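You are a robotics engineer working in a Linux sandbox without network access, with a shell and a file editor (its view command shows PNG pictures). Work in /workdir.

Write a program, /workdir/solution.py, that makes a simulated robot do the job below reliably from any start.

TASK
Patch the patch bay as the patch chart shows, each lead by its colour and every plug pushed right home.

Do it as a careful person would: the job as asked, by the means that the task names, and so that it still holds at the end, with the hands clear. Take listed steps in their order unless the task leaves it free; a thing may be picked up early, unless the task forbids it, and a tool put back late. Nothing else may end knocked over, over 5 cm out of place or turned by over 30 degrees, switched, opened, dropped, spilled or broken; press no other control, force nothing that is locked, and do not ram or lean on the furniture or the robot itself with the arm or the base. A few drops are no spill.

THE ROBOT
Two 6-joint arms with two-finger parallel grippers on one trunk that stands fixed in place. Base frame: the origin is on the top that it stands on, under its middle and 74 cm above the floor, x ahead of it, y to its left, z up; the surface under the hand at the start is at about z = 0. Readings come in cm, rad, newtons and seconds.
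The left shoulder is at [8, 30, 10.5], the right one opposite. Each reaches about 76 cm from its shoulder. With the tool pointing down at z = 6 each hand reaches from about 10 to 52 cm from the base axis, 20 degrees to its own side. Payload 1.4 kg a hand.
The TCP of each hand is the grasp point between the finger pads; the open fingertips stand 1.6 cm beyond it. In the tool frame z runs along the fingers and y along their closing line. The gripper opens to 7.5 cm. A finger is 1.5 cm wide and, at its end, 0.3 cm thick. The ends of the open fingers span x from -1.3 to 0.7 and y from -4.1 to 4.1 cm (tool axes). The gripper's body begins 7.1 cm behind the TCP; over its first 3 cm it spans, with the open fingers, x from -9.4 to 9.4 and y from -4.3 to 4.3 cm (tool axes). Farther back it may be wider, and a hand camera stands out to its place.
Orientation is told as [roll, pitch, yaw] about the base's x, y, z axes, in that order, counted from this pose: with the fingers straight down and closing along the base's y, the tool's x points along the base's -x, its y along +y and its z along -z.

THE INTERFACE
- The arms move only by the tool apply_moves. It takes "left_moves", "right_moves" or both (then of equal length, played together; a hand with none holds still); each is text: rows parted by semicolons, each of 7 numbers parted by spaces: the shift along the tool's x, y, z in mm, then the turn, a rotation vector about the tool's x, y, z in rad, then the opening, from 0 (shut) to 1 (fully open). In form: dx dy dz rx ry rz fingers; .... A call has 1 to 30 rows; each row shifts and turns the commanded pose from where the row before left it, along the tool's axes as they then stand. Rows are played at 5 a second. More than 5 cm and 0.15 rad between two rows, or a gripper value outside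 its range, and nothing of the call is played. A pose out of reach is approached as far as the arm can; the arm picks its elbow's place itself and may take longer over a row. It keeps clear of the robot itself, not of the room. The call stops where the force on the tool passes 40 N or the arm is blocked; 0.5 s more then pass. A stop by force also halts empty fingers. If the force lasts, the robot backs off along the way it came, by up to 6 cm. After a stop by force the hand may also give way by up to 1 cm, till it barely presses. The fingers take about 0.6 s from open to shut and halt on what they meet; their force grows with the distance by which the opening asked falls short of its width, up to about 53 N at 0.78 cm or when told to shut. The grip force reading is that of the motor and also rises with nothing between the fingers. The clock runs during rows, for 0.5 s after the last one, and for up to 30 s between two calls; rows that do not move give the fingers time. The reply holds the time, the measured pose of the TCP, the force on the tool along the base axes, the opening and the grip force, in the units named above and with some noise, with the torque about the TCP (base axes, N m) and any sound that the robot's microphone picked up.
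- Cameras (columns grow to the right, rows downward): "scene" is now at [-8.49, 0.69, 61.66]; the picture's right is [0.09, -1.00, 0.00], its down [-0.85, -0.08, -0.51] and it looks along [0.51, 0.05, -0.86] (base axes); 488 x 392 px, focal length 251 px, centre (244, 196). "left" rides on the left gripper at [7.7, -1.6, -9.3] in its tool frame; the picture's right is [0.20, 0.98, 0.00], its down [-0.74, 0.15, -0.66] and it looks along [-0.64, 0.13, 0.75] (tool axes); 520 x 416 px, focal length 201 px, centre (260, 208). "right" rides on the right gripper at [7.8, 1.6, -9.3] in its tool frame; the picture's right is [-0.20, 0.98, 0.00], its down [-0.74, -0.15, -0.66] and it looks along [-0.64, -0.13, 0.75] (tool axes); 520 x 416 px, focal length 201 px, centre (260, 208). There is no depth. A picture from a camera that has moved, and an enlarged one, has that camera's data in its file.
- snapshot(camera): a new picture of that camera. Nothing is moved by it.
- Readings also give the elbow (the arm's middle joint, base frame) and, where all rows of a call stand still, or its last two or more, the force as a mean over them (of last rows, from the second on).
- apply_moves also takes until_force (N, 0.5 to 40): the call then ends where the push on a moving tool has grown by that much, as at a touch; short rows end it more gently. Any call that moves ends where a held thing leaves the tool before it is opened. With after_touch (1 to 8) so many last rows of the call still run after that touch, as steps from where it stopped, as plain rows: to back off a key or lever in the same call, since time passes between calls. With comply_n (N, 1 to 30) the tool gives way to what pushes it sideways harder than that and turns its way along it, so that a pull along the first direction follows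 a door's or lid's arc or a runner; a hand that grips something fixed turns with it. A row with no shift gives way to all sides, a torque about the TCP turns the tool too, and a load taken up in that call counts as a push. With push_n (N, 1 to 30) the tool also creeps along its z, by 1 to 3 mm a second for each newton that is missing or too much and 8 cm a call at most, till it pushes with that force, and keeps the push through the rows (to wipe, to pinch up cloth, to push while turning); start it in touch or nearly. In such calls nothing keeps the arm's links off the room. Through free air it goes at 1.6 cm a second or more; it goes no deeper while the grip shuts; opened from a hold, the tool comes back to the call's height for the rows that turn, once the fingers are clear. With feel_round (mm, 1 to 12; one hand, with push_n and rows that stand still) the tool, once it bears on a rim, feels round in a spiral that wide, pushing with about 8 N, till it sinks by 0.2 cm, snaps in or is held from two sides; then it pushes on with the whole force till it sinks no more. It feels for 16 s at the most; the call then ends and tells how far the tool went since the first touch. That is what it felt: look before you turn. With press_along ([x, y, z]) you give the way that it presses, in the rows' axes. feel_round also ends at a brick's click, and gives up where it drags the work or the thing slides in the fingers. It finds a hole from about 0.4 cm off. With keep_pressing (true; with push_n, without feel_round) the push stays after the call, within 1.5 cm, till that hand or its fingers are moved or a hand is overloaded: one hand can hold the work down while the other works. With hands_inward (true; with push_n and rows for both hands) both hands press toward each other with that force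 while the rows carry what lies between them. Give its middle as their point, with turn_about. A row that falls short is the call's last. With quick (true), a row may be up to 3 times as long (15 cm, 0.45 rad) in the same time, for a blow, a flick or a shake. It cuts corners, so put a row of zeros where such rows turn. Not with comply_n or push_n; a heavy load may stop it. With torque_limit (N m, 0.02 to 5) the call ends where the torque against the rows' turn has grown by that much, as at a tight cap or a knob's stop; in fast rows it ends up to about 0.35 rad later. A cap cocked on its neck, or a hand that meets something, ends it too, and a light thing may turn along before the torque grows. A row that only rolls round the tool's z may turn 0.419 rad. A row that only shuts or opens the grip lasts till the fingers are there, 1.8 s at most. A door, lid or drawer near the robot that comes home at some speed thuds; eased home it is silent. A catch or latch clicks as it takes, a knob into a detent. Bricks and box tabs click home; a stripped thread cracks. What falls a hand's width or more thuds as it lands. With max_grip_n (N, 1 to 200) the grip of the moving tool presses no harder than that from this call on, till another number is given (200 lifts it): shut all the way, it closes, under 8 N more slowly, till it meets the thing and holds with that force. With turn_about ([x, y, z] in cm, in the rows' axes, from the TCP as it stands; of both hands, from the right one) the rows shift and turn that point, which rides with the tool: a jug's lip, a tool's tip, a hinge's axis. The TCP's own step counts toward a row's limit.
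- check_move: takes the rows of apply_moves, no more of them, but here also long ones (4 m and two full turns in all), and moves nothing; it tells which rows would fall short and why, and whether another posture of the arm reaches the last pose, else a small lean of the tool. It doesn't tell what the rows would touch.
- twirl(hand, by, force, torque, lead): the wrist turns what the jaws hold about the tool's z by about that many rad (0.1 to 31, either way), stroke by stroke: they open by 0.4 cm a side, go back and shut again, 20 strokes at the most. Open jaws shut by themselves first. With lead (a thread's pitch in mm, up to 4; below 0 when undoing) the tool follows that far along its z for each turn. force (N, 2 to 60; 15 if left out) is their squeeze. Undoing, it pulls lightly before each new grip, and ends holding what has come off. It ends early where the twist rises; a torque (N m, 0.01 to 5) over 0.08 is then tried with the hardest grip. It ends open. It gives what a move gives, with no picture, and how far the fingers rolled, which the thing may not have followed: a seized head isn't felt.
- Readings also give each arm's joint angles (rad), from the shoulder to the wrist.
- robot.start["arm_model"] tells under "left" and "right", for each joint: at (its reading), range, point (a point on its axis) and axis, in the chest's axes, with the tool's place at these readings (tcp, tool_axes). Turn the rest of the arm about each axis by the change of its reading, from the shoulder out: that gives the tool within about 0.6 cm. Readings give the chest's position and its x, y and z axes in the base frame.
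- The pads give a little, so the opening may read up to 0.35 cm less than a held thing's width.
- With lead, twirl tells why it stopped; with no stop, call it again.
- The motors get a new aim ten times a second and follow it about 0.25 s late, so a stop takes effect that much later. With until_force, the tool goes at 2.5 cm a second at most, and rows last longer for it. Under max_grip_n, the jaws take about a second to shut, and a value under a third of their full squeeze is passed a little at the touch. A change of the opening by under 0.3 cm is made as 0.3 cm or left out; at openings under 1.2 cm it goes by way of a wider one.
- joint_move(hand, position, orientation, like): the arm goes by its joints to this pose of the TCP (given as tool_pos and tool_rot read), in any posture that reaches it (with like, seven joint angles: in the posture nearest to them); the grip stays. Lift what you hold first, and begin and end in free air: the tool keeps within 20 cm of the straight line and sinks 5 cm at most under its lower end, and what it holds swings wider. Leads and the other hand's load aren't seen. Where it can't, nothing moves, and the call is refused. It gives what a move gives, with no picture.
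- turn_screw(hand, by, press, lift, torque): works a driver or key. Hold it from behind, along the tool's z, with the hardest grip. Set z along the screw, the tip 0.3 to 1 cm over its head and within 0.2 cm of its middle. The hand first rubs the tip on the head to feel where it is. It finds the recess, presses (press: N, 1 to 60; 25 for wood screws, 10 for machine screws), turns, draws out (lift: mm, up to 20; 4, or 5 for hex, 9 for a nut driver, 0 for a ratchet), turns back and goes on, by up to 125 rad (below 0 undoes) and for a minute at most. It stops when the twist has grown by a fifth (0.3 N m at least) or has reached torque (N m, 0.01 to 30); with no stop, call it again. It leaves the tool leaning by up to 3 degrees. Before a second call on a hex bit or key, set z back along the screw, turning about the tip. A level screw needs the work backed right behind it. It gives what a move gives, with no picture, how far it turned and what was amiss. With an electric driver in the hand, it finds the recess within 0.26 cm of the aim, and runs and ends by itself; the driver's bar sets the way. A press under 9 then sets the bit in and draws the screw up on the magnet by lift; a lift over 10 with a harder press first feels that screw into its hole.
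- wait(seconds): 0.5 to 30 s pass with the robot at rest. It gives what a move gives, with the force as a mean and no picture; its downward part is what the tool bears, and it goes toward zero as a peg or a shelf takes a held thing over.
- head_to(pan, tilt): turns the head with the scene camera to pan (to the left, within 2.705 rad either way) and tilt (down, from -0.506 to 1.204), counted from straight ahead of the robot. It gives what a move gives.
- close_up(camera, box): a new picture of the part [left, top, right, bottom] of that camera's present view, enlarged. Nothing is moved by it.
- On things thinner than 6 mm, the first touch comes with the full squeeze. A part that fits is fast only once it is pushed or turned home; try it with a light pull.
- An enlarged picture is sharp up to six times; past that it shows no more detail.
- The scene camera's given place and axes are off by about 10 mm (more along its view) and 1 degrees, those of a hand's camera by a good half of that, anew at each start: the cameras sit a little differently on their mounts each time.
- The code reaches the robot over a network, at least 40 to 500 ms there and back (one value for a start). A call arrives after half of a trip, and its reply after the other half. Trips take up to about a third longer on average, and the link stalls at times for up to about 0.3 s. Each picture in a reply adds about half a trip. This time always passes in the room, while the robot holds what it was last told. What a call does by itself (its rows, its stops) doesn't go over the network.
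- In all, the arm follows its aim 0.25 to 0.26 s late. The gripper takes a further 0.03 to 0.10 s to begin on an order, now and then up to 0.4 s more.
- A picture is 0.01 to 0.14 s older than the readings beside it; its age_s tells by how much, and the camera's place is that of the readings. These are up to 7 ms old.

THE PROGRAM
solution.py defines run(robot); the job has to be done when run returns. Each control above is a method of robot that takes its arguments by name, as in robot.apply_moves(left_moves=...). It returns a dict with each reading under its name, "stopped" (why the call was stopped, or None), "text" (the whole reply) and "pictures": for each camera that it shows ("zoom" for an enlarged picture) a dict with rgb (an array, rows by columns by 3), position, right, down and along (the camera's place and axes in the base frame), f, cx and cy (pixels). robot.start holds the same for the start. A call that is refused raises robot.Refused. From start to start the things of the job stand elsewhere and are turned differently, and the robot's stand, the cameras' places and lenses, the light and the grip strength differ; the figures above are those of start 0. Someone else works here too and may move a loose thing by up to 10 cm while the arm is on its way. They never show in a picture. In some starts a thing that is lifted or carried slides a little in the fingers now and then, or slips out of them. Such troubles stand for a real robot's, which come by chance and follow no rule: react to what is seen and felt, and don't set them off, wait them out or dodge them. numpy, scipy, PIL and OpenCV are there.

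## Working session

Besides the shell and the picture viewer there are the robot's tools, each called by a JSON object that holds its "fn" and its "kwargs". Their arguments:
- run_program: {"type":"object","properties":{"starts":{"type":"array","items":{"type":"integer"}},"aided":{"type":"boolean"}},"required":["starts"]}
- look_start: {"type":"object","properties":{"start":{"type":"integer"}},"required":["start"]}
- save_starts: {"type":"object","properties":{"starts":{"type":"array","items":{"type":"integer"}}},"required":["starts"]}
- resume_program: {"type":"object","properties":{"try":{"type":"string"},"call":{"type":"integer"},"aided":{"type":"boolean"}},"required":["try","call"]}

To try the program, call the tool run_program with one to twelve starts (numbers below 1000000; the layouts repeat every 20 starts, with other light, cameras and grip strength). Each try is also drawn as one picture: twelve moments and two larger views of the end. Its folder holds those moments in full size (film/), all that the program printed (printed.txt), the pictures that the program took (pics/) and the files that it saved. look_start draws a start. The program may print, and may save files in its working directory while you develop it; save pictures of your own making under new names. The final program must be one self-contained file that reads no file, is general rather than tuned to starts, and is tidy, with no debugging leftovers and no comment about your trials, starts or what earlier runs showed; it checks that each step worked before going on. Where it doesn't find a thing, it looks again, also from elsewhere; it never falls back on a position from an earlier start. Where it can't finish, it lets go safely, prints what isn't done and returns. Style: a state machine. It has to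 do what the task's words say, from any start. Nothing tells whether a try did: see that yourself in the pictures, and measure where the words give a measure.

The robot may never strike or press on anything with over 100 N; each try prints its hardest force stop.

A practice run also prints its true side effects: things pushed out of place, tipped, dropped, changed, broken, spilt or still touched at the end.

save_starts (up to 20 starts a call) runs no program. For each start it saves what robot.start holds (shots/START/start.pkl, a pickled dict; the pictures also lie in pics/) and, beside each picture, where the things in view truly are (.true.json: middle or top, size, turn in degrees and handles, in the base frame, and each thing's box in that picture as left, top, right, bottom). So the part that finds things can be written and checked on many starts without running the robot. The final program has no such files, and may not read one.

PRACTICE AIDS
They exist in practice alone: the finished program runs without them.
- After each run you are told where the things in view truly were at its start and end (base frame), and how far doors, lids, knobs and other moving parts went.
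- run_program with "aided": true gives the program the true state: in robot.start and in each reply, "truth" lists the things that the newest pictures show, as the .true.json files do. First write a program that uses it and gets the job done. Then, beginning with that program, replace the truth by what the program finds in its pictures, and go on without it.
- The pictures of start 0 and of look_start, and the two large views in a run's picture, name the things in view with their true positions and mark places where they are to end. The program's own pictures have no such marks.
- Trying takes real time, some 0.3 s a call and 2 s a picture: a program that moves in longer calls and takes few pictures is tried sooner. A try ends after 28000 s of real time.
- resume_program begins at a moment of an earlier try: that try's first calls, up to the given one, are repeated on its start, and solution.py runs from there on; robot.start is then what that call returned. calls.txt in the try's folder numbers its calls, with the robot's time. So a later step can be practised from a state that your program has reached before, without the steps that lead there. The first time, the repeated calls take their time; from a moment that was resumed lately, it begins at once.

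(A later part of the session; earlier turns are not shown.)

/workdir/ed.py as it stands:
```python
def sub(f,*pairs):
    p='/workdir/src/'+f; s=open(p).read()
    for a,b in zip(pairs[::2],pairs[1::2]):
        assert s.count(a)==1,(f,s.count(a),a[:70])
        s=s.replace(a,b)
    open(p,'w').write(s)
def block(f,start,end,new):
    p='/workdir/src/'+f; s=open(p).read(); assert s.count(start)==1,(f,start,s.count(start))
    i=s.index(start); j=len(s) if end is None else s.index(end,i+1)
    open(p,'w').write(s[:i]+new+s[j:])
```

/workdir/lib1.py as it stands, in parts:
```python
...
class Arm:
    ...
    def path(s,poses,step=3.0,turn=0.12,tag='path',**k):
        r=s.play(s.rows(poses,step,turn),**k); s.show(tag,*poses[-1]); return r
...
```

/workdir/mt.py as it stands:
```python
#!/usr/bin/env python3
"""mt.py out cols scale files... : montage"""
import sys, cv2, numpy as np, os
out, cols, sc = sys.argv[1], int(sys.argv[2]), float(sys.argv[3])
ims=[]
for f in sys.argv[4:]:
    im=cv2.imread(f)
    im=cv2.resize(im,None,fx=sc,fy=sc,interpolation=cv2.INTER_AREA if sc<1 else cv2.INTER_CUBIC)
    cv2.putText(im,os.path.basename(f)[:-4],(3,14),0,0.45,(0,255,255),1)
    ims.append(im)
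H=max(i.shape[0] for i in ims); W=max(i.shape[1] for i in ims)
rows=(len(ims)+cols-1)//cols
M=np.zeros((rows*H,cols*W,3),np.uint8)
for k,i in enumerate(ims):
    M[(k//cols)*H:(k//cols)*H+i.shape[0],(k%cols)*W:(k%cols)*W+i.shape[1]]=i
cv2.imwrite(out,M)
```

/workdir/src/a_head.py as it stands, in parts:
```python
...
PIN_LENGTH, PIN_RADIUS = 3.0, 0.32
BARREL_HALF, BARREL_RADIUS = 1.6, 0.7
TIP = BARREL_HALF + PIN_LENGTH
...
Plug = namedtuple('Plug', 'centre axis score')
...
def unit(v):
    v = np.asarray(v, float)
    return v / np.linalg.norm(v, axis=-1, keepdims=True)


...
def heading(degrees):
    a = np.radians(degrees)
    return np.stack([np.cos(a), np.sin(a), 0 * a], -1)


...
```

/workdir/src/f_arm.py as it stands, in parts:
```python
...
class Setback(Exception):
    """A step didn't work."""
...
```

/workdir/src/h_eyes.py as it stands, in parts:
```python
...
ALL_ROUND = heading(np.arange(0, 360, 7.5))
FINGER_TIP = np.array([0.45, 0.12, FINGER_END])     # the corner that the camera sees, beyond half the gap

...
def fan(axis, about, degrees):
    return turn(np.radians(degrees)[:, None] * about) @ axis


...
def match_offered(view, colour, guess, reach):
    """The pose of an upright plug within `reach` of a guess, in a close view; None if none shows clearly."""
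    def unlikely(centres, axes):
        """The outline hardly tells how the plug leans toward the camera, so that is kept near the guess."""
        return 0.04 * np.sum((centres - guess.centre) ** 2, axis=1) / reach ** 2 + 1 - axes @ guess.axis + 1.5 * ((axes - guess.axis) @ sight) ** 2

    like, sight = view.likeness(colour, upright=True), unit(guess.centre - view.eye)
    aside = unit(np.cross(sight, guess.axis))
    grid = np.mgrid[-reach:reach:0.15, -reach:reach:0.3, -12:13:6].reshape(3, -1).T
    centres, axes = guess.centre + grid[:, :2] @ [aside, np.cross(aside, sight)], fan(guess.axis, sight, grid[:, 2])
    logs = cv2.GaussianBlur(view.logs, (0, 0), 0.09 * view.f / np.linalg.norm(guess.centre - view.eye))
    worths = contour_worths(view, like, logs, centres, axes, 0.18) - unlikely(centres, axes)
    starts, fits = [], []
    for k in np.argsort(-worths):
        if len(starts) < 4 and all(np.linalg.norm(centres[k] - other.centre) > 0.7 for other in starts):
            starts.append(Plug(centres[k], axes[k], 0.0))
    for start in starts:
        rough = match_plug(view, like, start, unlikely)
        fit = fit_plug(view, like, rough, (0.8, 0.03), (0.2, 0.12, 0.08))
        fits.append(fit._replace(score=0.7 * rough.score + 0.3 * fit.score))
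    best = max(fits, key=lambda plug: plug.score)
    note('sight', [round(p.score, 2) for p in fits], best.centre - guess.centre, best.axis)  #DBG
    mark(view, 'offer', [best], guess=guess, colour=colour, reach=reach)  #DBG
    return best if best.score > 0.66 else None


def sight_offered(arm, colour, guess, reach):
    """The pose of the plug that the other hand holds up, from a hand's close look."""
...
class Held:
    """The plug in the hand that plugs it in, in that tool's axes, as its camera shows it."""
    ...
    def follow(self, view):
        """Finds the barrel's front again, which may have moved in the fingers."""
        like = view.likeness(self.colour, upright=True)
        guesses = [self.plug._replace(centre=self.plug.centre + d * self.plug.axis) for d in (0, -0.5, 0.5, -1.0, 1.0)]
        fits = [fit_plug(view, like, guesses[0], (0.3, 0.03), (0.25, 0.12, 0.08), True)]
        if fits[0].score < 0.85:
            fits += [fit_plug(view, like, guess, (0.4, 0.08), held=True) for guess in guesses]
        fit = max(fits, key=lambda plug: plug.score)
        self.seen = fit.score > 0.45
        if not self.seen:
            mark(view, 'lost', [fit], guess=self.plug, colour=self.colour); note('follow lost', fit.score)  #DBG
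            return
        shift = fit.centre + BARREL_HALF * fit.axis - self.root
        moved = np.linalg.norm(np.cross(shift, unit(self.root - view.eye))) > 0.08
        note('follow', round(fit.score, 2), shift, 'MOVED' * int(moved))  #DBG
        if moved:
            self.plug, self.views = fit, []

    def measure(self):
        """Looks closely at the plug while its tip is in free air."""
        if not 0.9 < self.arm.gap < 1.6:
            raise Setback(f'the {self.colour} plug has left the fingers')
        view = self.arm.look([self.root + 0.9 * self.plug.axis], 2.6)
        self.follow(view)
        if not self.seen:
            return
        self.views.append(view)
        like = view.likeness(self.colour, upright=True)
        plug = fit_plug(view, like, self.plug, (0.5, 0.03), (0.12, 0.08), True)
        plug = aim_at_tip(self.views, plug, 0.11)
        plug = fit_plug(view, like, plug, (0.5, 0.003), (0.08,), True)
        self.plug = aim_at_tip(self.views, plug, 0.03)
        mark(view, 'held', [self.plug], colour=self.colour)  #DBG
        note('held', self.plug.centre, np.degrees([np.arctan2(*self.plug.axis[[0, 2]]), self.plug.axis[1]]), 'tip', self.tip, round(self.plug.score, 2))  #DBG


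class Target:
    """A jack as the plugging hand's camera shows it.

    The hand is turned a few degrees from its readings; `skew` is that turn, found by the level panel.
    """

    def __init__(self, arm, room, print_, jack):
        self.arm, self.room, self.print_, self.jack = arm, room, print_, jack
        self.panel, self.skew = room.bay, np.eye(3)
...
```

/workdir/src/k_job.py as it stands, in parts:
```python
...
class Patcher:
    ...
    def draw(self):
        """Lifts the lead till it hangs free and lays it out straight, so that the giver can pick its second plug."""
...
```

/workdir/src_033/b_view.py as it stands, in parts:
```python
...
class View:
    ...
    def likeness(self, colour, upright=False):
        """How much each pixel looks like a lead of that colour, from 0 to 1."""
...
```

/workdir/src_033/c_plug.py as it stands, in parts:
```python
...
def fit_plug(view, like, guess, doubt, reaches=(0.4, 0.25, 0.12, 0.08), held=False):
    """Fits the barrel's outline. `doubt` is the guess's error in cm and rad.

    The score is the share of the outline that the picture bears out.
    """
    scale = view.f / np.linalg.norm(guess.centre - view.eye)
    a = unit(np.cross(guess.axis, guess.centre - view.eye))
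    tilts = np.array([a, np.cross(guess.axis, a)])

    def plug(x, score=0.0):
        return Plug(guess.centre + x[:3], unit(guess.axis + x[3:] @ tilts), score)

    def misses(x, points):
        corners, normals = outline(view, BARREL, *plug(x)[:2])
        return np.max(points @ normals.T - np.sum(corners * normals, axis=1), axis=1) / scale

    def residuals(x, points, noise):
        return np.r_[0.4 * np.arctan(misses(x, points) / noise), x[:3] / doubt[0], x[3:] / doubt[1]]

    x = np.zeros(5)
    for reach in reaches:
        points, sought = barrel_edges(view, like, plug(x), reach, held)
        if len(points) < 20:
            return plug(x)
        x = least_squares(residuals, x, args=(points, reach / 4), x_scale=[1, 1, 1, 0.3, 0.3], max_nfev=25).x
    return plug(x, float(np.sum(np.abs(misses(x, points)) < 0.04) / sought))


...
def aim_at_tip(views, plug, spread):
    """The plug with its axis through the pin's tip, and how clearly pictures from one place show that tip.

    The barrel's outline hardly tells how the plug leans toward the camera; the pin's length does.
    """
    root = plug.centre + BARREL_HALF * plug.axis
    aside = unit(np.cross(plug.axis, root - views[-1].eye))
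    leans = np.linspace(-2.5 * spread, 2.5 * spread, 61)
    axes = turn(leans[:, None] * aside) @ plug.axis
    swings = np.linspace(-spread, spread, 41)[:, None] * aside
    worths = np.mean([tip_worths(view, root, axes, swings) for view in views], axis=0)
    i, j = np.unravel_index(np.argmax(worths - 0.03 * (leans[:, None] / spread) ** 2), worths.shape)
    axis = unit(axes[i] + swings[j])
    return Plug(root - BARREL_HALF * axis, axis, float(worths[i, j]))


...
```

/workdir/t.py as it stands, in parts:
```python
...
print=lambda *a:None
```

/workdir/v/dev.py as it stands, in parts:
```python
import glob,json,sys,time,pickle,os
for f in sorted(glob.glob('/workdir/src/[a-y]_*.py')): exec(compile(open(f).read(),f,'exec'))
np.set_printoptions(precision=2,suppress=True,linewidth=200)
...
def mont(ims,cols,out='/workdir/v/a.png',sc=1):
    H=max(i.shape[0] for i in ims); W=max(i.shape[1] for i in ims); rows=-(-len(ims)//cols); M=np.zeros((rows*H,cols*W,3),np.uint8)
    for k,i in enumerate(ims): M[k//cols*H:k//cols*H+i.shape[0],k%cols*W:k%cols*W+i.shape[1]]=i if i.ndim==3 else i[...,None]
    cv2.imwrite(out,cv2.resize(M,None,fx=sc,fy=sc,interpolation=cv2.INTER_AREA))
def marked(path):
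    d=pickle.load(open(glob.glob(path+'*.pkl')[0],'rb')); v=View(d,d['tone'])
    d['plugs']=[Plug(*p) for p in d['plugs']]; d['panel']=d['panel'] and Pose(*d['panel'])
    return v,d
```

```bash
cd /workdir && cat > /tmp/e3.py <<'EOF'
import sys; sys.path.insert(0,'/workdir')
from ed import *
sub('c_plug.py','''    return plug(x, float(np.sum(np.abs(misses(x, points)) < 0.04) / sought))
''','''    return plug(x, float(np.sum(np.exp(-(misses(x, points) / 0.028) ** 2)) / sought))


def fit_leans(view, like, plug, axes, held=False):
    """Fits of the barrel's outline with each of these axes. The curve of its rims tells which lean is right."""
    pivot = BARREL_HALF * held
    return [fit_plug(view, like, Plug(plug.centre + pivot * (plug.axis - axis), axis, 0.0), (0.6, 0.003), (0.3, 0.15, 0.08), held)
            for axis in axes]
''','''    The barrel's outline hardly tells how the plug leans toward the camera; the pin's length does.''','''    The barrel's outline tells only roughly how the plug leans toward the camera; the pin's length does it well.''')
sub('h_eyes.py','''        """The outline hardly tells how the plug leans toward the camera, so that is kept near the guess."""''','''        """How the plug leans toward the camera is left for last, as it shows least."""''',
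'''    best = max(fits, key=lambda plug: plug.score)
    note('sight', [round(p.score, 2) for p in fits], best.centre - guess.centre, best.axis)  #DBG
    mark(view, 'offer', [best], guess=guess, colour=colour, reach=reach)  #DBG
    return best if best.score > 0.66 else None
''','''    best = max(fits, key=lambda plug: plug.score)
    leans = fit_leans(view, like, best, fan(best.axis, aside, np.arange(-28, 29, 7)))
    plug = max(leans, key=lambda plug: plug.score - 0.2 * np.linalg.norm(plug.axis - guess.axis))
    note('sight', [round(p.score, 2) for p in fits], plug.centre - guess.centre, plug.axis, [round(100 * p.score) for p in leans])  #DBG
    mark(view, 'offer', [plug], guess=guess, colour=colour, reach=reach)  #DBG
    return plug if best.score > 0.63 else None
''','''        if fits[0].score < 0.85:''','''        if fits[0].score < 0.72:''','''        self.seen = fit.score > 0.45''','''        self.seen = fit.score > 0.4''')
block('h_eyes.py','    def measure(self):','class Target:','''    def measure(self):
        """Looks closely at the plug while its tip is in free air. It may have swung between the pads."""
        if not 0.9 < self.arm.gap < 1.6:
            raise Setback(f'the {self.colour} plug has left the fingers')
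        view = self.arm.look([self.root - self.plug.axis, self.root + PIN_LENGTH * HELD_AXES[-1]], 0.9)
        self.follow(view)
        if not self.seen:
            return
        self.views.append(view)
        like = view.likeness(self.colour, upright=True)
        barrels = fit_leans(view, like, self.plug, HELD_AXES, True)
        least = max(barrel.score for barrel in barrels) - 0.17
        fits = [(barrel.score, aim_at_tip(self.views, barrel, 0.035)) for barrel in barrels if barrel.score > least]
        plug = max(fits, key=lambda fit: 1.5 * fit[0] + fit[1].score - 0.2 * np.linalg.norm(fit[1].axis - self.plug.axis))[1]
        self.plug = aim_at_tip(self.views, fit_plug(view, like, plug, (0.5, 0.003), (0.08,), True), 0.03)
        mark(view, 'held', [self.plug], colour=self.colour)  #DBG
        note('held', self.plug.centre, np.degrees([np.arctan2(*self.plug.axis[[0, 2]]), self.plug.axis[1]]), 'tip', self.tip, round(self.plug.score, 2), [round(100 * p.score) for p in barrels])  #DBG


''')
sub('h_eyes.py','''FINGER_TIP = ''','''HELD_AXES = heading(np.arange(10, 60, 7))[:, [1, 2, 0]]    # how a plug can lie between the pads
FINGER_TIP = ''')
EOF
python /tmp/e3.py; cat > v/t36.py <<'EOF'
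# replays Held.measure on the saved held pictures
exec(open('/workdir/v/dev.py').read())
import re
mark=lambda *a,**k:None
OUT=[]
note=lambda *a:OUT.append(a)
def ang(p): return np.degrees(np.arctan2(p.axis[0],p.axis[2]))
class A:
    gap=1.25
    def look(s,*a): return s.v
for d in sys.argv[1:]:
    L=open('runs/%s/log.txt'%d).read().split('\n'); H=None; arm=A(); n=0
    for i,l in enumerate(L):
        if l.startswith('offer '): x=[float(x) for x in re.findall(r'-?\d+\.\d*',l)]; seen=Plug(np.array(x[:3])*[1,0,1],unit(np.array(x[3:])*[1,0,1]),0.8); H=None; n=0
        if l.startswith('  pic') and l.endswith('held') and n<6:
            arm.v,x=marked('runs/%s/m%03d'%(d,int(l.split()[1]))); old=x['plugs'][0]; n+=1
            if H is None: H=Held(arm,x['colour'],seen); print('--')
            t=time.time(); H.measure(); p=H.plug; dt=(old.centre+TIP*old.axis)-H.tip; s=unit(H.tip-arm.v.eye)
            print(d,l.split()[1],x['colour'][0],'old %.0f %.2f'%(ang(old),old.score),'new %.0f %.1f %.2f'%(ang(p),np.degrees(p.axis[1]),p.score),'n',len(H.views),'dtip',dt,H.seen and OUT[-1][-1],'%.1f'%(time.time()-t),'!!'*int(np.linalg.norm(dt)>0.25))
EOF
python v/t36.py 038_start64 038_start70 036_start69 > /tmp/a.txt & python v/t36.py 036_start61 038_start72 038_start75 036_start55 034_start49 > /tmp/b.txt; wait; cat /tmp/a.txt /tmp/b.txt | grep -v '^--' | awk '{n++} /!!/{print} END{print n}'; cat /tmp/a.txt /tmp/b.txt | grep -v '^--'| awk '{print $NF}' | sort -n | tail -2
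```

```text
038_start64 104 b old 28 0.41 new 45 -0.3 0.59 n 1 dtip [-0.89 -0.1   0.45] [56, 63, 69, 74, 84, 97, 89, 69] 0.4 !!
038_start64 106 b old 27 0.33 new 46 0.0 0.54 n 2 dtip [-0.96 -0.08  0.51] [56, 62, 69, 73, 84, 98, 90, 71] 0.5 !!
038_start64 110 b old 33 0.30 new 46 0.1 0.52 n 3 dtip [-0.66 -0.09  0.4 ] [55, 61, 68, 73, 84, 98, 90, 71] 0.6 !!
038_start64 218 g old 28 0.28 new 52 1.4 0.22 n 1 dtip [-1.22 -0.11  0.74] [54, 60, 68, 72, 77, 86, 94, 79] 0.8 !!
038_start64 224 g old 25 0.31 new 52 1.2 0.32 n 2 dtip [-1.33  0.1   0.66] [54, 59, 68, 74, 79, 87, 94, 78] 0.6 !!
038_start64 226 g old 23 0.30 new 51 1.1 0.33 n 3 dtip [-1.41  0.44  0.61] [53, 62, 67, 73, 78, 86, 87, 79] 0.7 !!
038_start64 230 g old 23 0.33 new 51 1.1 0.32 n 4 dtip [-1.41  0.48  0.63] [47, 58, 61, 70, 75, 79, 86, 86] 0.8 !!
038_start64 236 g old 25 0.33 new 51 1.1 0.29 n 5 dtip [-1.29  0.47  0.55] [46, 56, 62, 69, 71, 76, 83, 87] 0.9 !!
038_start64 240 g old 26 0.31 new 58 2.7 0.21 n 6 dtip [-1.5   0.41  0.78] [45, 50, 56, 61, 65, 71, 79, 90] 0.8 !!
036_start69 153 r old 30 0.43 new 20 0.4 0.63 n 1 dtip [ 0.53  0.13 -0.15] [83, 93, 95, 85, 70, 60, 51, 45] 0.4 !!
036_start61 120 b old 16 0.33 new 46 0.8 0.34 n 1 dtip [-1.6  -0.14  0.71] [61, 65, 69, 72, 82, 95, 92, 72] 0.7 !!
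036_start61 121 b old 15 0.37 new 46 0.7 0.26 n 2 dtip [-1.67 -0.13  0.74] [58, 62, 68, 73, 82, 95, 92, 73] 0.5 !!
036_start61 123 b old 16 0.34 new 52 1.3 0.25 n 3 dtip [-1.9  -0.16  0.93] [57, 62, 68, 67, 74, 90, 91, 78] 0.6 !!
036_start61 130 b old 14 0.31 new 52 1.2 0.22 n 4 dtip [-1.95 -0.15  0.9 ] [57, 57, 65, 67, 76, 94, 95, 76] 0.5 !!
036_start61 137 b old 15 0.30 new 50 0.9 0.24 n 5 dtip [-1.82 -0.1   0.81] [54, 61, 63, 68, 77, 91, 92, 73] 0.7 !!
036_start61 144 b old 15 0.30 new 50 0.6 0.25 n 6 dtip [-1.77 -0.08  0.69] [54, 57, 62, 67, 74, 85, 87, 67] 0.8 !!
038_start72 12 y old 34 0.66 new 33 -0.4 0.65 n 1 dtip [ 0.05 -0.26  0.  ] [63, 76, 88, 94, 84, 67, 54, 47] 0.4 !!
038_start72 153 w old 32 0.03 new 31 0.7 0.75 n 1 dtip [ 0.88 -1.03  0.62] [36, 37, 44, 47, 53, 37, 38, 29] 0.7 !!
038_start72 168 w old 32 0.65 new 31 0.4 0.54 n 2 dtip [ 0.44  0.01 -0.7 ] [46, 54, 65, 76, 72, 56, 52, 53] 0.6 !!
036_start55 52 r old 35 0.51 new 37 0.2 0.38 n 1 dtip [-0.08  0.37 -0.13] [62, 71, 81, 94, 95, 81, 67, 58] 0.4 !!
036_start55 128 y old 22 0.43 new 33 0.8 0.42 n 1 dtip [-0.5   0.21  0.1 ] [73, 87, 98, 96, 80, 65, 62, 52] 0.4 !!
034_start49 12 y old 46 0.71 new 30 0.5 0.53 n 1 dtip [ 0.71 -0.03 -0.4 ] [58, 70, 82, 85, 80, 71, 65, 62] 0.4 !!
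034_start49 18 y old 44 0.50 new 30 0.5 0.49 n 2 dtip [ 0.65 -0.01 -0.28] [64, 73, 86, 90, 81, 63, 58, 52] 0.5 !!
034_start49 20 y old 44 0.36 new 30 0.5 0.59 n 3 dtip [ 0.66 -0.02 -0.32] [58, 71, 87, 96, 87, 70, 60, 51] 0.5 !!
196
1.1
1.3
```

```bash
cd /workdir && python - <<'EOF'
s=open('v/t36.py').read()
s=s.replace("            print(d,","            if (d[-2:],int(l.split()[1])) in SHOW: im=bgr(arm.v,1.4); draw(im,arm.v,old,(0,0,255),False); draw(im,arm.v,p); IMS.append(im)\n            if 0: print(d,").replace("OUT=[]","OUT=[]; IMS=[]; SHOW=[('72',12),('72',153),('72',168),('55',52),('55',128),('49',12),('49',18),('69',153)]").replace("H=Held(arm,x['colour'],seen); print('--')","H=Held(arm,x['colour'],seen)")+"mont(IMS,4,sc=0.9)\n"
open('v/t37.py','w').write(s)
EOF
rm -f v/a.png; python v/t37.py 038_start72 036_start55 034_start49 036_start69
```

```text
(no output)
```

View /workdir/v/a.png

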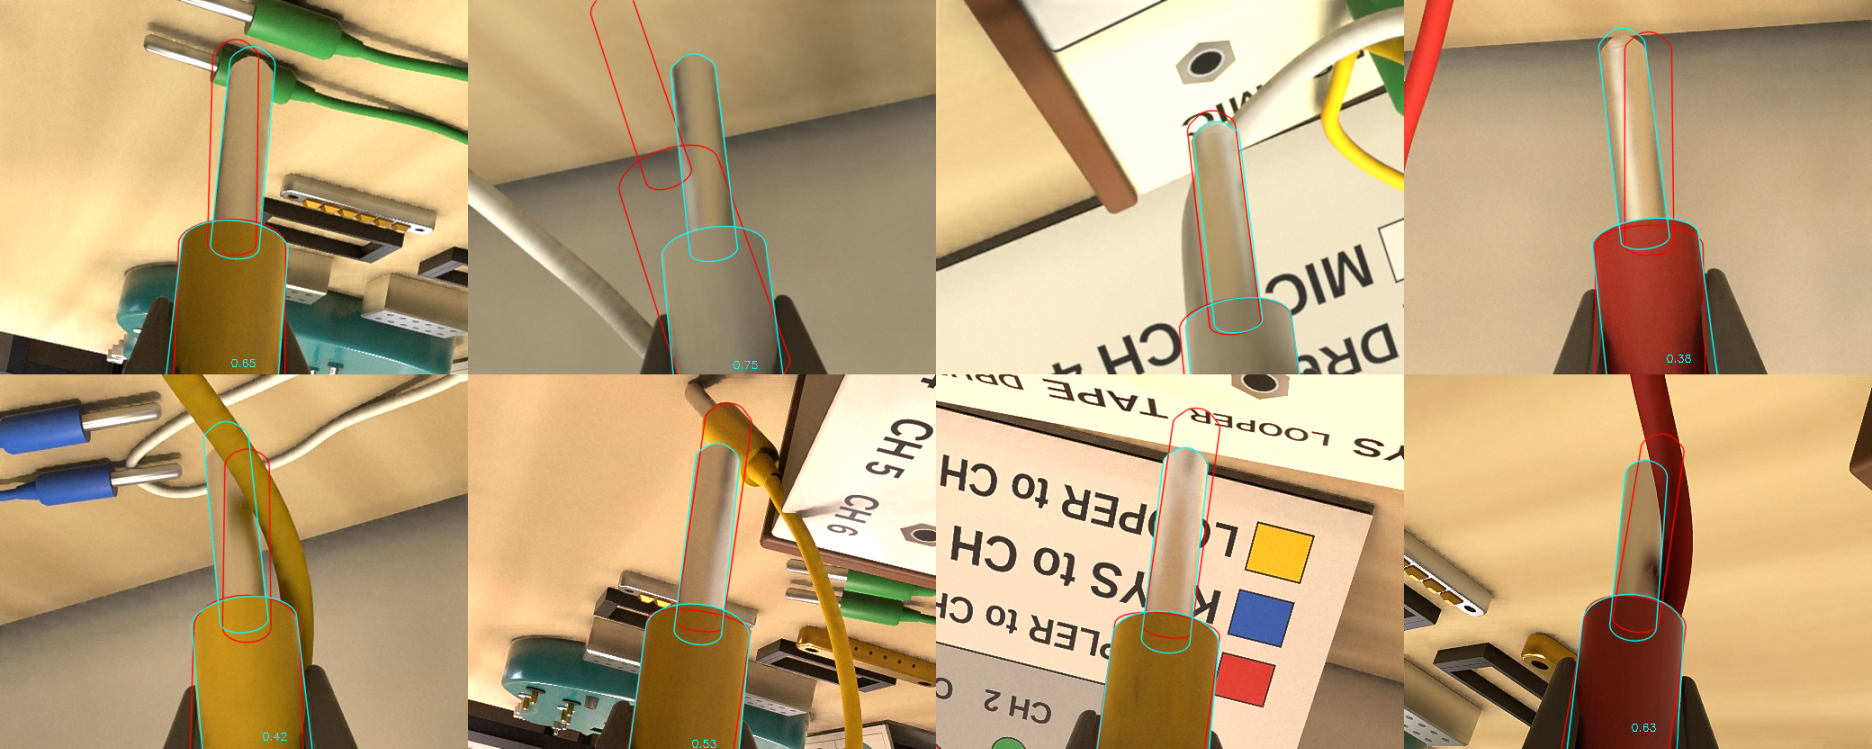

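```bash
cd /workdir && cat > v/t30.py <<'EOF'
exec(open('/workdir/v/dev.py').read())
import re
mark=lambda *a,**k:None
OUT=[]
note=lambda *a:OUT.append(a)
for d in sys.argv[1:]:
  L=open('runs/%s/log.txt'%d).read().split('\n')
  for i,l in enumerate(L):
    if l.startswith('  pic') and l.endswith('offer'):
        old=max(float(x) for x in re.findall(r'\d\.\d+',L[i-1].split(')')[0]))
        if old>0.85 and int(l.split()[1])%3: continue
        v,x=marked('runs/%s/m%03d'%(d,int(l.split()[1]))); g=Plug(*x['guess']); p=x['plugs'][0]; q=match_offered(v,x['colour'],g,x['reach'])
        print(d,l.split()[1],x['colour'][0],x['reach'],'old %.2f new %.2f'%(old,max(OUT[-1][1])),*((round(np.degrees(np.arccos(min(q.axis@p.axis,1)))),(q.centre-p.centre).round(1)) if q else (None,)),OUT[-1][-1])
EOF
python v/t30.py 038_start64 038_start70 > /tmp/a.txt & python v/t30.py 038_start72 038_start75 036_start61 > /tmp/b.txt; wait; cat /tmp/a.txt /tmp/b.txt | sort -k6 -n | cut -c5-
```

```text
start64 184 w 2.8 old 0.50 new 0.47 None [21, 20, 19, 16, 22, 20, 21, 17, 19]
start64 94 b 2.8 old 0.52 new 0.51 None [19, 21, 22, 33, 44, 32, 20, 17, 17]
start64 164 w 2.8 old 0.53 new 0.51 None [18, 19, 18, 19, 21, 19, 17, 17, 18]
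start64 212 g 2.8 old 0.56 new 0.53 None [16, 18, 21, 33, 42, 29, 22, 16, 15]
start64 211 g 2.8 old 0.58 new 0.57 None [12, 14, 18, 28, 41, 31, 21, 16, 14]
start64 158 w 2.8 old 0.59 new 0.56 None [42, 42, 46, 50, 47, 46, 40, 38, 34]
start64 93 b 1.0 old 0.59 new 0.56 None [18, 23, 32, 40, 35, 29, 23, 22, 21]
start64 185 w 2.8 old 0.65 new 0.61 None [27, 28, 31, 28, 28, 22, 22, 18, 20]
start64 91 b 2.8 old 0.69 new 0.66 0 [0.  0.4 0. ] [49, 38, 37, 52, 55, 32, 25, 21, 20]
start64 92 b 1.0 old 0.70 new 0.67 7 [ 0.   0.4 -0.1] [28, 37, 46, 50, 48, 38, 36, 32, 28]
start64 213 g 2.8 old 0.73 new 0.69 0 [-0.  0. -0.] [40, 36, 33, 47, 49, 36, 30, 29, 29]
start72 181 w 2.8 old 0.75 new 0.69 7 [ 0.1  0.1 -0. ] [41, 40, 45, 49, 54, 58, 51, 49, 44]
start72 184 w 1.0 old 0.75 new 0.73 7 [0. 0. 0.] [36, 39, 43, 52, 62, 66, 56, 48, 40]
start64 153 w 2.8 old 0.77 new 0.74 0 [ 0.  0. -0.] [29, 35, 42, 64, 77, 68, 51, 40, 39]
start72 183 w 1.0 old 0.77 new 0.74 7 [0.  0.1 0. ] [40, 48, 54, 60, 68, 73, 60, 53, 45]
start64 186 w 2.8 old 0.78 new 0.76 0 [-0. -0.  0.] [39, 40, 50, 64, 72, 58, 45, 38, 37]
start64 148 w 2.8 old 0.79 new 0.74 7 [-0.1 -0.3  0. ] [34, 42, 64, 79, 72, 64, 48, 42, 40]
start61 81 r 2.8 old 0.80 new 0.75 1 [ 0.   0.2 -0.1] [50, 49, 52, 57, 61, 59, 42, 41, 36]
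start64 150 w 1.0 old 0.80 new 0.78 0 [ 0.  0. -0.] [47, 54, 60, 62, 64, 60, 44, 39, 38]
start64 151 w 1.0 old 0.80 new 0.79 0 [ 0.  0. -0.] [50, 54, 62, 65, 67, 62, 44, 36, 39]
start64 162 w 1.0 old 0.80 new 0.76 0 [ 0.  0. -0.] [48, 58, 66, 72, 71, 62, 50, 47, 40]
start64 163 w 1.0 old 0.80 new 0.76 7 [-0.  0. -0.] [57, 63, 71, 73, 70, 55, 49, 44, 39]
start64 167 w 1.0 old 0.80 new 0.79 0 [ 0. -0.  0.] [52, 58, 63, 69, 74, 64, 54, 54, 54]
start64 152 w 1.0 old 0.81 new 0.80 0 [ 0.  0. -0.] [49, 55, 60, 65, 67, 63, 45, 42, 40]
start64 187 w 1.0 old 0.81 new 0.78 0 [ 0.  0. -0.] [46, 54, 65, 73, 76, 69, 56, 57, 49]
start64 95 b 2.8 old 0.81 new 0.76 0 [-0.  0.  0.] [36, 43, 56, 68, 72, 67, 64, 51, 44]
start72 182 w 1.0 old 0.81 new 0.78 0 [-0. -0.  0.] [55, 61, 67, 72, 71, 65, 49, 47, 45]
start64 156 w 1.0 old 0.82 new 0.80 0 [ 0.  0. -0.] [47, 53, 58, 64, 71, 70, 54, 51, 45]
start64 161 w 1.0 old 0.82 new 0.79 0 [ 0.  0. -0.] [44, 51, 59, 67, 72, 68, 54, 48, 46]
start72 150 w 1.0 old 0.82 new 0.76 0 [ 0. -0.  0.] [51, 55, 59, 62, 63, 54, 52, 50, 51]
start61 116 b 2.8 old 0.83 new 0.81 18 [0.1 0.4 0.1] [62, 63, 69, 77, 78, 76, 60, 60, 56]
start61 118 b 1.0 old 0.83 new 0.80 21 [ 0.  0. -0.] [41, 43, 49, 55, 62, 69, 77, 82, 79]
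start64 157 w 1.0 old 0.83 new 0.81 1 [ 0.  0. -0.] [48, 56, 63, 74, 80, 79, 61, 55, 49]
start64 159 w 2.8 old 0.83 new 0.81 0 [-0. -0.  0.] [28, 38, 48, 76, 80, 72, 56, 46, 46]
start64 160 w 1.0 old 0.83 new 0.80 0 [ 0.  0. -0.] [49, 56, 65, 72, 76, 67, 54, 49, 45]
start64 217 g 1.0 old 0.83 new 0.78 28 [ 0.  -0.1 -0.1] [38, 40, 44, 51, 54, 62, 63, 73, 77]
start70 163 b 1.0 old 0.83 new 0.79 1 [ 0.   0.1 -0. ] [54, 51, 58, 58, 62, 62, 49, 51, 52]
start72 148 w 2.8 old 0.83 new 0.81 0 [ 0.  0. -0.] [60, 62, 72, 84, 90, 79, 71, 58, 52]
start61 117 b 1.0 old 0.84 new 0.81 21 [0. 0. 0.] [49, 52, 59, 64, 67, 66, 67, 72, 68]
start61 119 b 1.0 old 0.84 new 0.78 26 [-0.  -0.   0.1] [45, 49, 59, 60, 62, 61, 67, 72, 69]
start64 189 w 1.0 old 0.84 new 0.82 0 [-0. -0.  0.] [39, 48, 60, 74, 85, 83, 65, 58, 48]
start70 89 g 2.8 old 0.84 new 0.78 7 [ 0.  -0.1 -0.1] [47, 51, 61, 61, 56, 54, 51, 44, 39]
start75 72 g 1.0 old 0.84 new 0.81 1 [0. 0. 0.] [59, 69, 73, 79, 85, 83, 67, 58, 49]
start64 14 y 1.0 old 0.85 new 0.82 0 [-0.  0.  0.] [32, 37, 39, 46, 55, 51, 46, 41, 41]
start64 154 w 1.0 old 0.85 new 0.84 0 [ 0.  0. -0.] [58, 64, 72, 81, 86, 69, 63, 57, 50]
start64 155 w 1.0 old 0.85 new 0.83 7 [0. 0. 0.] [47, 53, 60, 66, 75, 75, 57, 50, 47]
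start64 17 y 2.8 old 0.85 new 0.80 0 [-0.   0.1  0. ] [30, 40, 56, 78, 80, 64, 41, 33, 30]
start64 216 g 1.0 old 0.85 new 0.83 0 [-0.  0. -0.] [48, 52, 56, 64, 71, 67, 61, 71, 62]
start72 149 w 1.0 old 0.85 new 0.83 0 [-0. -0.  0.] [55, 65, 76, 87, 91, 79, 67, 56, 54]
start72 152 w 1.0 old 0.85 new 0.83 0 [-0. -0.  0.] [45, 49, 59, 72, 82, 73, 67, 53, 51]
start75 19 g 1.0 old 0.85 new 0.82 0 [ 0. -0. -0.] [47, 53, 58, 62, 66, 58, 50, 46, 41]
start61 84 r 1.0 old 0.86 new 0.82 1 [0. 0. 0.] [52, 60, 66, 72, 73, 69, 54, 51, 41]
start64 18 y 1.0 old 0.86 new 0.84 0 [ 0. -0. -0.] [54, 60, 66, 71, 76, 70, 61, 54, 54]
start61 102 b 1.0 old 0.87 new 0.84 7 [ 0. -0.  0.] [44, 50, 57, 69, 84, 84, 72, 59, 51]
start70 90 g 1.0 old 0.87 new 0.82 7 [ 0.  -0.1 -0. ] [54, 57, 60, 67, 67, 72, 62, 59, 57]
start61 216 b 1.0 old 0.88 new 0.85 0 [-0.  0.  0.] [54, 63, 67, 68, 73, 67, 58, 46, 34]
start64 129 b 2.8 old 0.88 new 0.84 0 [-0. -0. -0.] [32, 34, 46, 73, 75, 69, 49, 42, 36]
start70 27 y 1.0 old 0.88 new 0.86 0 [ 0. -0. -0.] [47, 51, 55, 64, 67, 61, 55, 48, 41]
start75 15 g 1.0 old 0.88 new 0.84 7 [ 0. -0. -0.] [56, 57, 62, 76, 74, 62, 57, 52, 50]
start70 162 b 2.8 old 0.89 new 0.86 0 [ 0.  0. -0.] [55, 61, 67, 75, 76, 74, 56, 54, 51]
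start70 93 g 1.0 old 0.89 new 0.85 0 [-0.  0.  0.] [49, 52, 55, 60, 67, 66, 57, 54, 42]
start72 201 b 2.8 old 0.89 new 0.85 0 [-0.  -0.1  0. ] [41, 46, 53, 64, 77, 78, 64, 53, 49]
start75 18 g 2.8 old 0.89 new 0.84 0 [ 0. -0. -0.] [58, 59, 64, 71, 81, 80, 63, 56, 58]
start75 21 g 1.0 old 0.89 new 0.86 0 [ 0. -0. -0.] [48, 51, 60, 65, 74, 63, 56, 48, 46]
start75 24 g 1.0 old 0.89 new 0.87 0 [-0. -0. -0.] [59, 61, 69, 78, 80, 74, 56, 54, 48]
start75 69 g 2.8 old 0.89 new 0.87 0 [-0. -0.  0.] [34, 41, 60, 75, 80, 71, 65, 60, 56]
start64 165 w 2.8 old 0.90 new 0.88 0 [ 0. -0. -0.] [32, 42, 55, 77, 82, 77, 56, 49, 46]
start64 168 w 1.0 old 0.90 new 0.90 0 [-0. -0.  0.] [53, 58, 69, 82, 91, 79, 68, 60, 53]
start64 75 r 1.0 old 0.90 new 0.87 2 [-0.  0.  0.] [68, 68, 72, 77, 78, 72, 60, 54, 48]
start70 45 r 1.0 old 0.90 new 0.86 0 [ 0.  0. -0.] [51, 58, 67, 79, 79, 73, 53, 48, 50]
start72 48 r 1.0 old 0.90 new 0.88 0 [-0. -0.  0.] [58, 64, 70, 81, 88, 76, 64, 52, 44]
start61 63 r 2.8 old 0.91 new 0.86 1 [ 0.  0. -0.] [51, 52, 63, 67, 69, 63, 57, 49, 43]
start61 66 r 1.0 old 0.91 new 0.85 7 [-0.  -0.   0.1] [46, 50, 57, 66, 76, 81, 78, 65, 59]
start70 117 g 1.0 old 0.91 new 0.88 0 [ 0. -0. -0.] [64, 65, 74, 79, 80, 77, 62, 55, 48]
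start70 135 b 2.8 old 0.91 new 0.87 0 [-0.  -0.1  0. ] [56, 62, 74, 82, 81, 67, 56, 58, 54]
start70 69 r 1.0 old 0.91 new 0.88 0 [-0. -0.  0.] [48, 53, 65, 76, 77, 72, 57, 52, 46]
start72 45 r 2.8 old 0.91 new 0.87 0 [-0.  -0.1  0. ] [63, 65, 74, 81, 85, 77, 63, 54, 46]
start64 96 b 1.0 old 0.92 new 0.89 0 [-0.  0.  0.] [52, 56, 65, 75, 83, 79, 75, 72, 61]
start70 9 y 1.0 old 0.92 new 0.89 1 [ 0. -0. -0.] [58, 64, 70, 78, 81, 75, 60, 54, 44]
start72 120 g 1.0 old 0.92 new 0.86 0 [-0.  0.  0.] [58, 58, 59, 65, 74, 74, 58, 51, 46]
start72 237 b 1.0 old 0.92 new 0.89 0 [ 0.  0. -0.] [56, 60, 71, 84, 85, 69, 58, 49, 43]
start72 30 y 1.0 old 0.92 new 0.89 0 [-0.  0.  0.] [64, 65, 69, 76, 78, 66, 51, 43, 39]
start72 75 r 1.0 old 0.92 new 0.89 0 [-0. -0.  0.] [58, 66, 76, 82, 81, 70, 60, 52, 46]
start72 90 g 2.8 old 0.92 new 0.89 0 [-0.  0.  0.] [61, 64, 69, 77, 79, 66, 64, 60, 57]
start72 93 g 1.0 old 0.92 new 0.85 0 [-0.  0.  0.] [37, 45, 58, 66, 75, 72, 57, 51, 50]
start75 54 g 1.0 old 0.92 new 0.90 1 [0. 0. 0.] [56, 66, 71, 75, 78, 67, 63, 60, 52]
start61 243 g 2.8 old 0.93 new 0.89 4 [ 0. -0.  0.] [58, 67, 78, 86, 90, 84, 65, 57, 54]
start64 15 y 1.0 old 0.93 new 0.91 0 [-0.  0.  0.] [58, 62, 73, 84, 90, 76, 68, 61, 52]
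start64 36 y 1.0 old 0.93 new 0.90 0 [-0.  0.  0.] [54, 58, 68, 76, 79, 80, 69, 67, 60]
start72 123 g 2.8 old 0.93 new 0.88 0 [-0.  0.  0.] [52, 61, 69, 75, 78, 63, 58, 54, 50]
start72 204 b 1.0 old 0.93 new 0.90 0 [-0. -0.  0.] [51, 60, 71, 81, 88, 72, 64, 56, 51]
start75 87 r 2.8 old 0.93 new 0.90 0 [-0. -0.  0.] [33, 40, 52, 74, 85, 67, 59, 52, 49]
start75 111 r 1.0 old 0.94 new 0.91 0 [-0. -0.  0.] [56, 67, 75, 85, 85, 79, 60, 54, 47]
start61 24 y 2.8 old 0.95 new 0.91 1 [-0.  0.  0.] [63, 71, 78, 83, 85, 77, 69, 60, 57]
start61 48 y 1.0 old 0.95 new 0.92 0 [ 0. -0. -0.] [50, 58, 71, 80, 78, 76, 60, 53, 47]
start72 27 y 2.8 old 0.95 new 0.92 0 [ 0. -0. -0.] [50, 56, 65, 73, 84, 80, 76, 71, 65]
start72 9 y 1.0 old 0.95 new 0.92 0 [-0.  0.  0.] [48, 52, 58, 73, 83, 70, 63, 61, 53]
start75 108 r 2.8 old 0.95 new 0.90 0 [-0. -0.  0.] [34, 42, 55, 72, 82, 69, 55, 50, 48]
start75 129 y 1.0 old 0.95 new 0.92 0 [-0.  0.  0.] [53, 61, 69, 78, 85, 74, 73, 70, 64]
start61 45 y 2.8 old 0.96 new 0.94 1 [ 0. -0. -0.] [55, 60, 72, 80, 82, 78, 67, 62, 57]
start64 39 y 1.0 old 0.96 new 0.91 7 [-0.   0.1  0. ] [55, 57, 62, 74, 84, 88, 80, 67, 56]
start64 57 r 1.0 old 0.96 new 0.95 0 [ 0.  0. -0.] [54, 61, 72, 85, 93, 85, 70, 59, 52]
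```

```bash
cd /workdir && awk '/TAKE white/{c++} c==1||c==2' runs/038_start64/log.txt | grep -v "^sight" | head -75 | cut -c1-150; rm -f v/a.png; cd runs/038_start64; python ../../mt.py ../../v/a.png 5 0.72 m148_offer.jpg m150_offer.jpg m151_offer.jpg m152_offer.jpg m157_offer.jpg m158_offer.jpg m164_offer.jpg m184_offer.jpg m185_offer.jpg m186_offer.jpg m091_offer.jpg m094_offer.jpg m211_offer.jpg m212_offer.jpg m213_offer.jpg
```

```text
===== TAKE white (1 0) 710.80
  mv 716.1 r [17.82 -1.08 14.97] lag [-0.07  0.51  0.  ] F [-1  0  2] gap 6.05 hardest press of base, trunk or arm so far: 37 N stops so far: 3
  pic 148 offer
offer [-6.03  2.38  1.67] [ 0.52 -0.05  0.85]
  mv 719.1 r [16.26  1.61 17.63] lag [0.13 0.92 0.68] F [ 1 -2  0] gap 3.54 hardest press of base, trunk or arm so far: 37 N stops so far: 3
  pic 149 offer
offer [-2.88  0.22  2.07] [0.4  0.02 0.92]
  mv 721.6 r [16.86  3.52 17.82] lag [0.19 1.62 0.94] F [-2 -8 -4] gap 3.52 hardest press of base, trunk or arm so far: 37 N stops so far: 3
  pic 150 offer
offer [-1.35  0.04  1.03] [0.39 0.01 0.92]
  mv 723.6 r [16.98  3.69 17.86] lag [0.33 1.55 0.79] F [-2 -9 -4] gap 3.52 hardest press of base, trunk or arm so far: 37 N stops so far: 3
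  pic 151 offer
offer [-1.29 -0.01  0.88] [0.41 0.01 0.91]
  mv 725.8 r [17.1   3.76 17.93] lag [0.39 1.48 0.84] F [-2 -6 -1] gap 3.52 hardest press of base, trunk or arm so far: 37 N stops so far: 3
  pic 152 offer
offer [-1.27 -0.01  0.86] [0.4  0.   0.92]
  mv 727.9 r [17.08  3.89 17.98] lag [0.43 1.42 0.86] F [ -2 -13  -3] gap 3.52 hardest press of base, trunk or arm so far: 37 N stops so far: 3
  mv 729.6 r [18.41  3.82 18.56] lag [-0.45 -4.61 -2.82] F [0 6 2] gap 3.54 hardest press of base, trunk or arm so far: 37 N stops so far: 3
  mv 731.6 r [16.74  0.21 16.34] lag [-0.14 -0.28  0.07] F [ 1 -2 -2] gap 5.94 hardest press of base, trunk or arm so far: 37 N stops so far: 3
  pic 153 offer
offer [-4.57  2.32  2.13] [ 0.49 -0.06  0.87]
  mv 734.1 r [16.01  2.38 17.7 ] lag [0.02 0.98 0.91] F [ 1 -5 -3] gap 3.54 hardest press of base, trunk or arm so far: 37 N stops so far: 3
  pic 154 offer
offer [-2.69  0.43  1.86] [0.44 0.02 0.9 ]
  mv 736.6 r [16.63  3.03 17.58] lag [0.76 2.44 1.17] F [ -4 -11  -3] gap 3.52 hardest press of base, trunk or arm so far: 37 N stops so far: 3
  pic 155 offer
offer [-2.19  0.32  1.51] [0.36 0.04 0.93]
  mv 738.9 r [16.84  3.28 17.31] lag [0.78 2.13 0.71] F [ -5 -12   0] gap 3.52 hardest press of base, trunk or arm so far: 37 N stops so far: 3
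  pic 156 offer
offer [-2.27  0.25  1.55] [0.36 0.03 0.93]
  mv 741.1 r [17.08  3.57 17.05] lag [0.83 1.97 0.39] F [ -5 -18   1] gap 3.52 hardest press of base, trunk or arm so far: 37 N stops so far: 3
  pic 157 offer
offer [-2.32  0.19  1.54] [0.35 0.03 0.93]
  mv 743.5 r [17.52  3.86 16.8 ] lag [0.74 2.   0.52] F [ -7 -19   2] gap 3.50 hardest press of base, trunk or arm so far: 37 N stops so far: 3
  mv 745.0 r [17.53  4.72 16.47] lag [-0.95 -4.91 -0.24] F [-3 -5  1] gap 3.52 hardest press of base, trunk or arm so far: 37 N stops so far: 3
  mv 747.4 r [20.26  3.36 17.83] lag [-0.15 -3.65 -2.08] F [-4  0 -3] gap 6.05 hardest press of base, trunk or arm so far: 37 N stops so far: 3
  pic 158 offer
  mv 750.1 r [20.49 -0.45 14.97] lag [-0.08  0.15  0.03] F [-3 -1 -2] gap 6.03 hardest press of base, trunk or arm so far: 37 N stops so far: 3
SETBACK TAKE the right hand doesn't get round the white plug
===== RECOVER white (1 0) 750.10
  mv 751.0 r [20.5  -0.54 14.92] lag [-0.01  0.09  0.05] F [1 3 2] gap 6.03 hardest press of base, trunk or arm so far: 37 N stops so far: 3
  mv 752.4 r [20.54 -0.56 14.91] lag [-0.05  0.11  0.06] F [0 0 0] gap 2.53 hardest press of base, trunk or arm so far: 37 N stops so far: 3
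  mv 753.9 r [20.25 -4.61 18.34] lag [-0.14  0.05  0.34] F [-2  1 -2] gap 2.53 hardest press of base, trunk or arm so far: 37 N stops so far: 3
  mv 759.6 r [ 25.69 -30.01  32.03] lag [ 0.18  0.02 -0.01] F [ 0 -1  2] gap 2.53 hardest press of base, trunk or arm so far: 37 N stops so far: 3
  mv 760.5 l [20.27  6.23 11.97] lag [-0.12  0.01  0.04] F [ 0  1 -1] gap 0.51 hardest press of base, trunk or arm so far: 37 N stops so far: 3
===== OFFER white (1 0) 760.50
meeting [ 20. -12.  12.] 85
  mv 763.2 l [ 19.98 -11.95  11.85] lag [ 0.09 -0.44  0.14] F [-1  4 -1] gap 0.51 hardest press of base, trunk or arm so far: 37 N stops so far: 3
===== TAKE white (1 0) 763.20
  mv 768.6 r [ 19.25 -19.28  15.69] lag [-0.2   0.2  -0.17] F [2 0 2] gap 6.03 hardest press of base, trunk or arm so far: 37 N stops so far: 3
  pic 159 offer
offer [-5.22  1.89  2.19] [ 0.53 -0.1   0.84]
  mv 771.4 r [ 17.42 -16.55  18.59] lag [0.33 0.15 0.28] F [ 0 -3 -1] gap 3.52 hardest press of base, trunk or arm so far: 37 N stops so far: 3
  pic 160 offer
offer [-1.94 -0.09  2.57] [0.5  0.03 0.87]
  mv 773.7 r [ 17.71 -14.51  18.31] lag [0.36 0.99 0.7 ] F [ 0 -7 -2] gap 3.52 hardest press of base, trunk or arm so far: 37 N stops so far: 3
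  pic 161 offer
offer [-0.68  0.    1.44] [0.45 0.03 0.89]
  mv 775.8 r [ 17.71 -14.36  17.89] lag [0.04 1.18 0.02] F [-2 -6  3] gap 3.52 hardest press of base, trunk or arm so far: 37 N stops so far: 3
  pic 162 offer
offer [-0.83 -0.06  1.61] [0.45 0.03 0.89]
  mv 777.9 r [ 17.59 -14.12  17.28] lag [0.26 1.28 0.17] F [  1 -10   4] gap 3.52 hardest press of base, trunk or arm so far: 37 N stops so far: 3
  pic 163 offer
offer [-1.01 -0.18  1.75] [0.5  0.03 0.87]
  mv 780.0 r [ 17.63 -13.76  16.52] lag [0.26 1.35 0.33] F [  0 -15   3] gap 3.52 hardest press of base, trunk or arm so far: 37 N stops so far: 3
  mv 781.7 r [ 19.95 -14.95  17.34] lag [-0.38 -4.15 -1.61] F [-4  4 -2] gap 3.54 hardest press of base, trunk or arm so far: 37 N stops so far: 3
  mv 783.7 r [ 19.52 -18.71  15.23] lag [-0.68  0.02 -0.09] F [ 2 -1  3] gap 6.05 hardest press of base, trunk or arm so far: 37 N stops so far: 3
  pic 164 offer
  mv 785.7 r [ 19.22 -18.77  14.87] lag [-0.41  0.35  0.55] F [-1  0 -3] gap 6.05 hardest press of base, trunk or arm so far: 37 N stops so far: 3
  mv 788.5 r [ 21.68 -19.07  15.09] lag [-0.22  0.16  0.41] F [-3  2 -2] gap 6.05 hardest press of base, trunk or arm so far: 37 N stops so far: 3
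  pic 165 offer
offer [-5.74  2.09  2.33] [ 0.5  -0.11  0.86]
  mv 791.2 r [ 19.15 -16.47  17.81] lag [-0.33  0.03 -0.1 ] F [ 2 -2  2] gap 3.54 hardest press of base, trunk or arm so far: 37 N stops so far: 3
  pic 166 offer
offer [-2.17  0.17  2.14] [0.49 0.   0.87]
```

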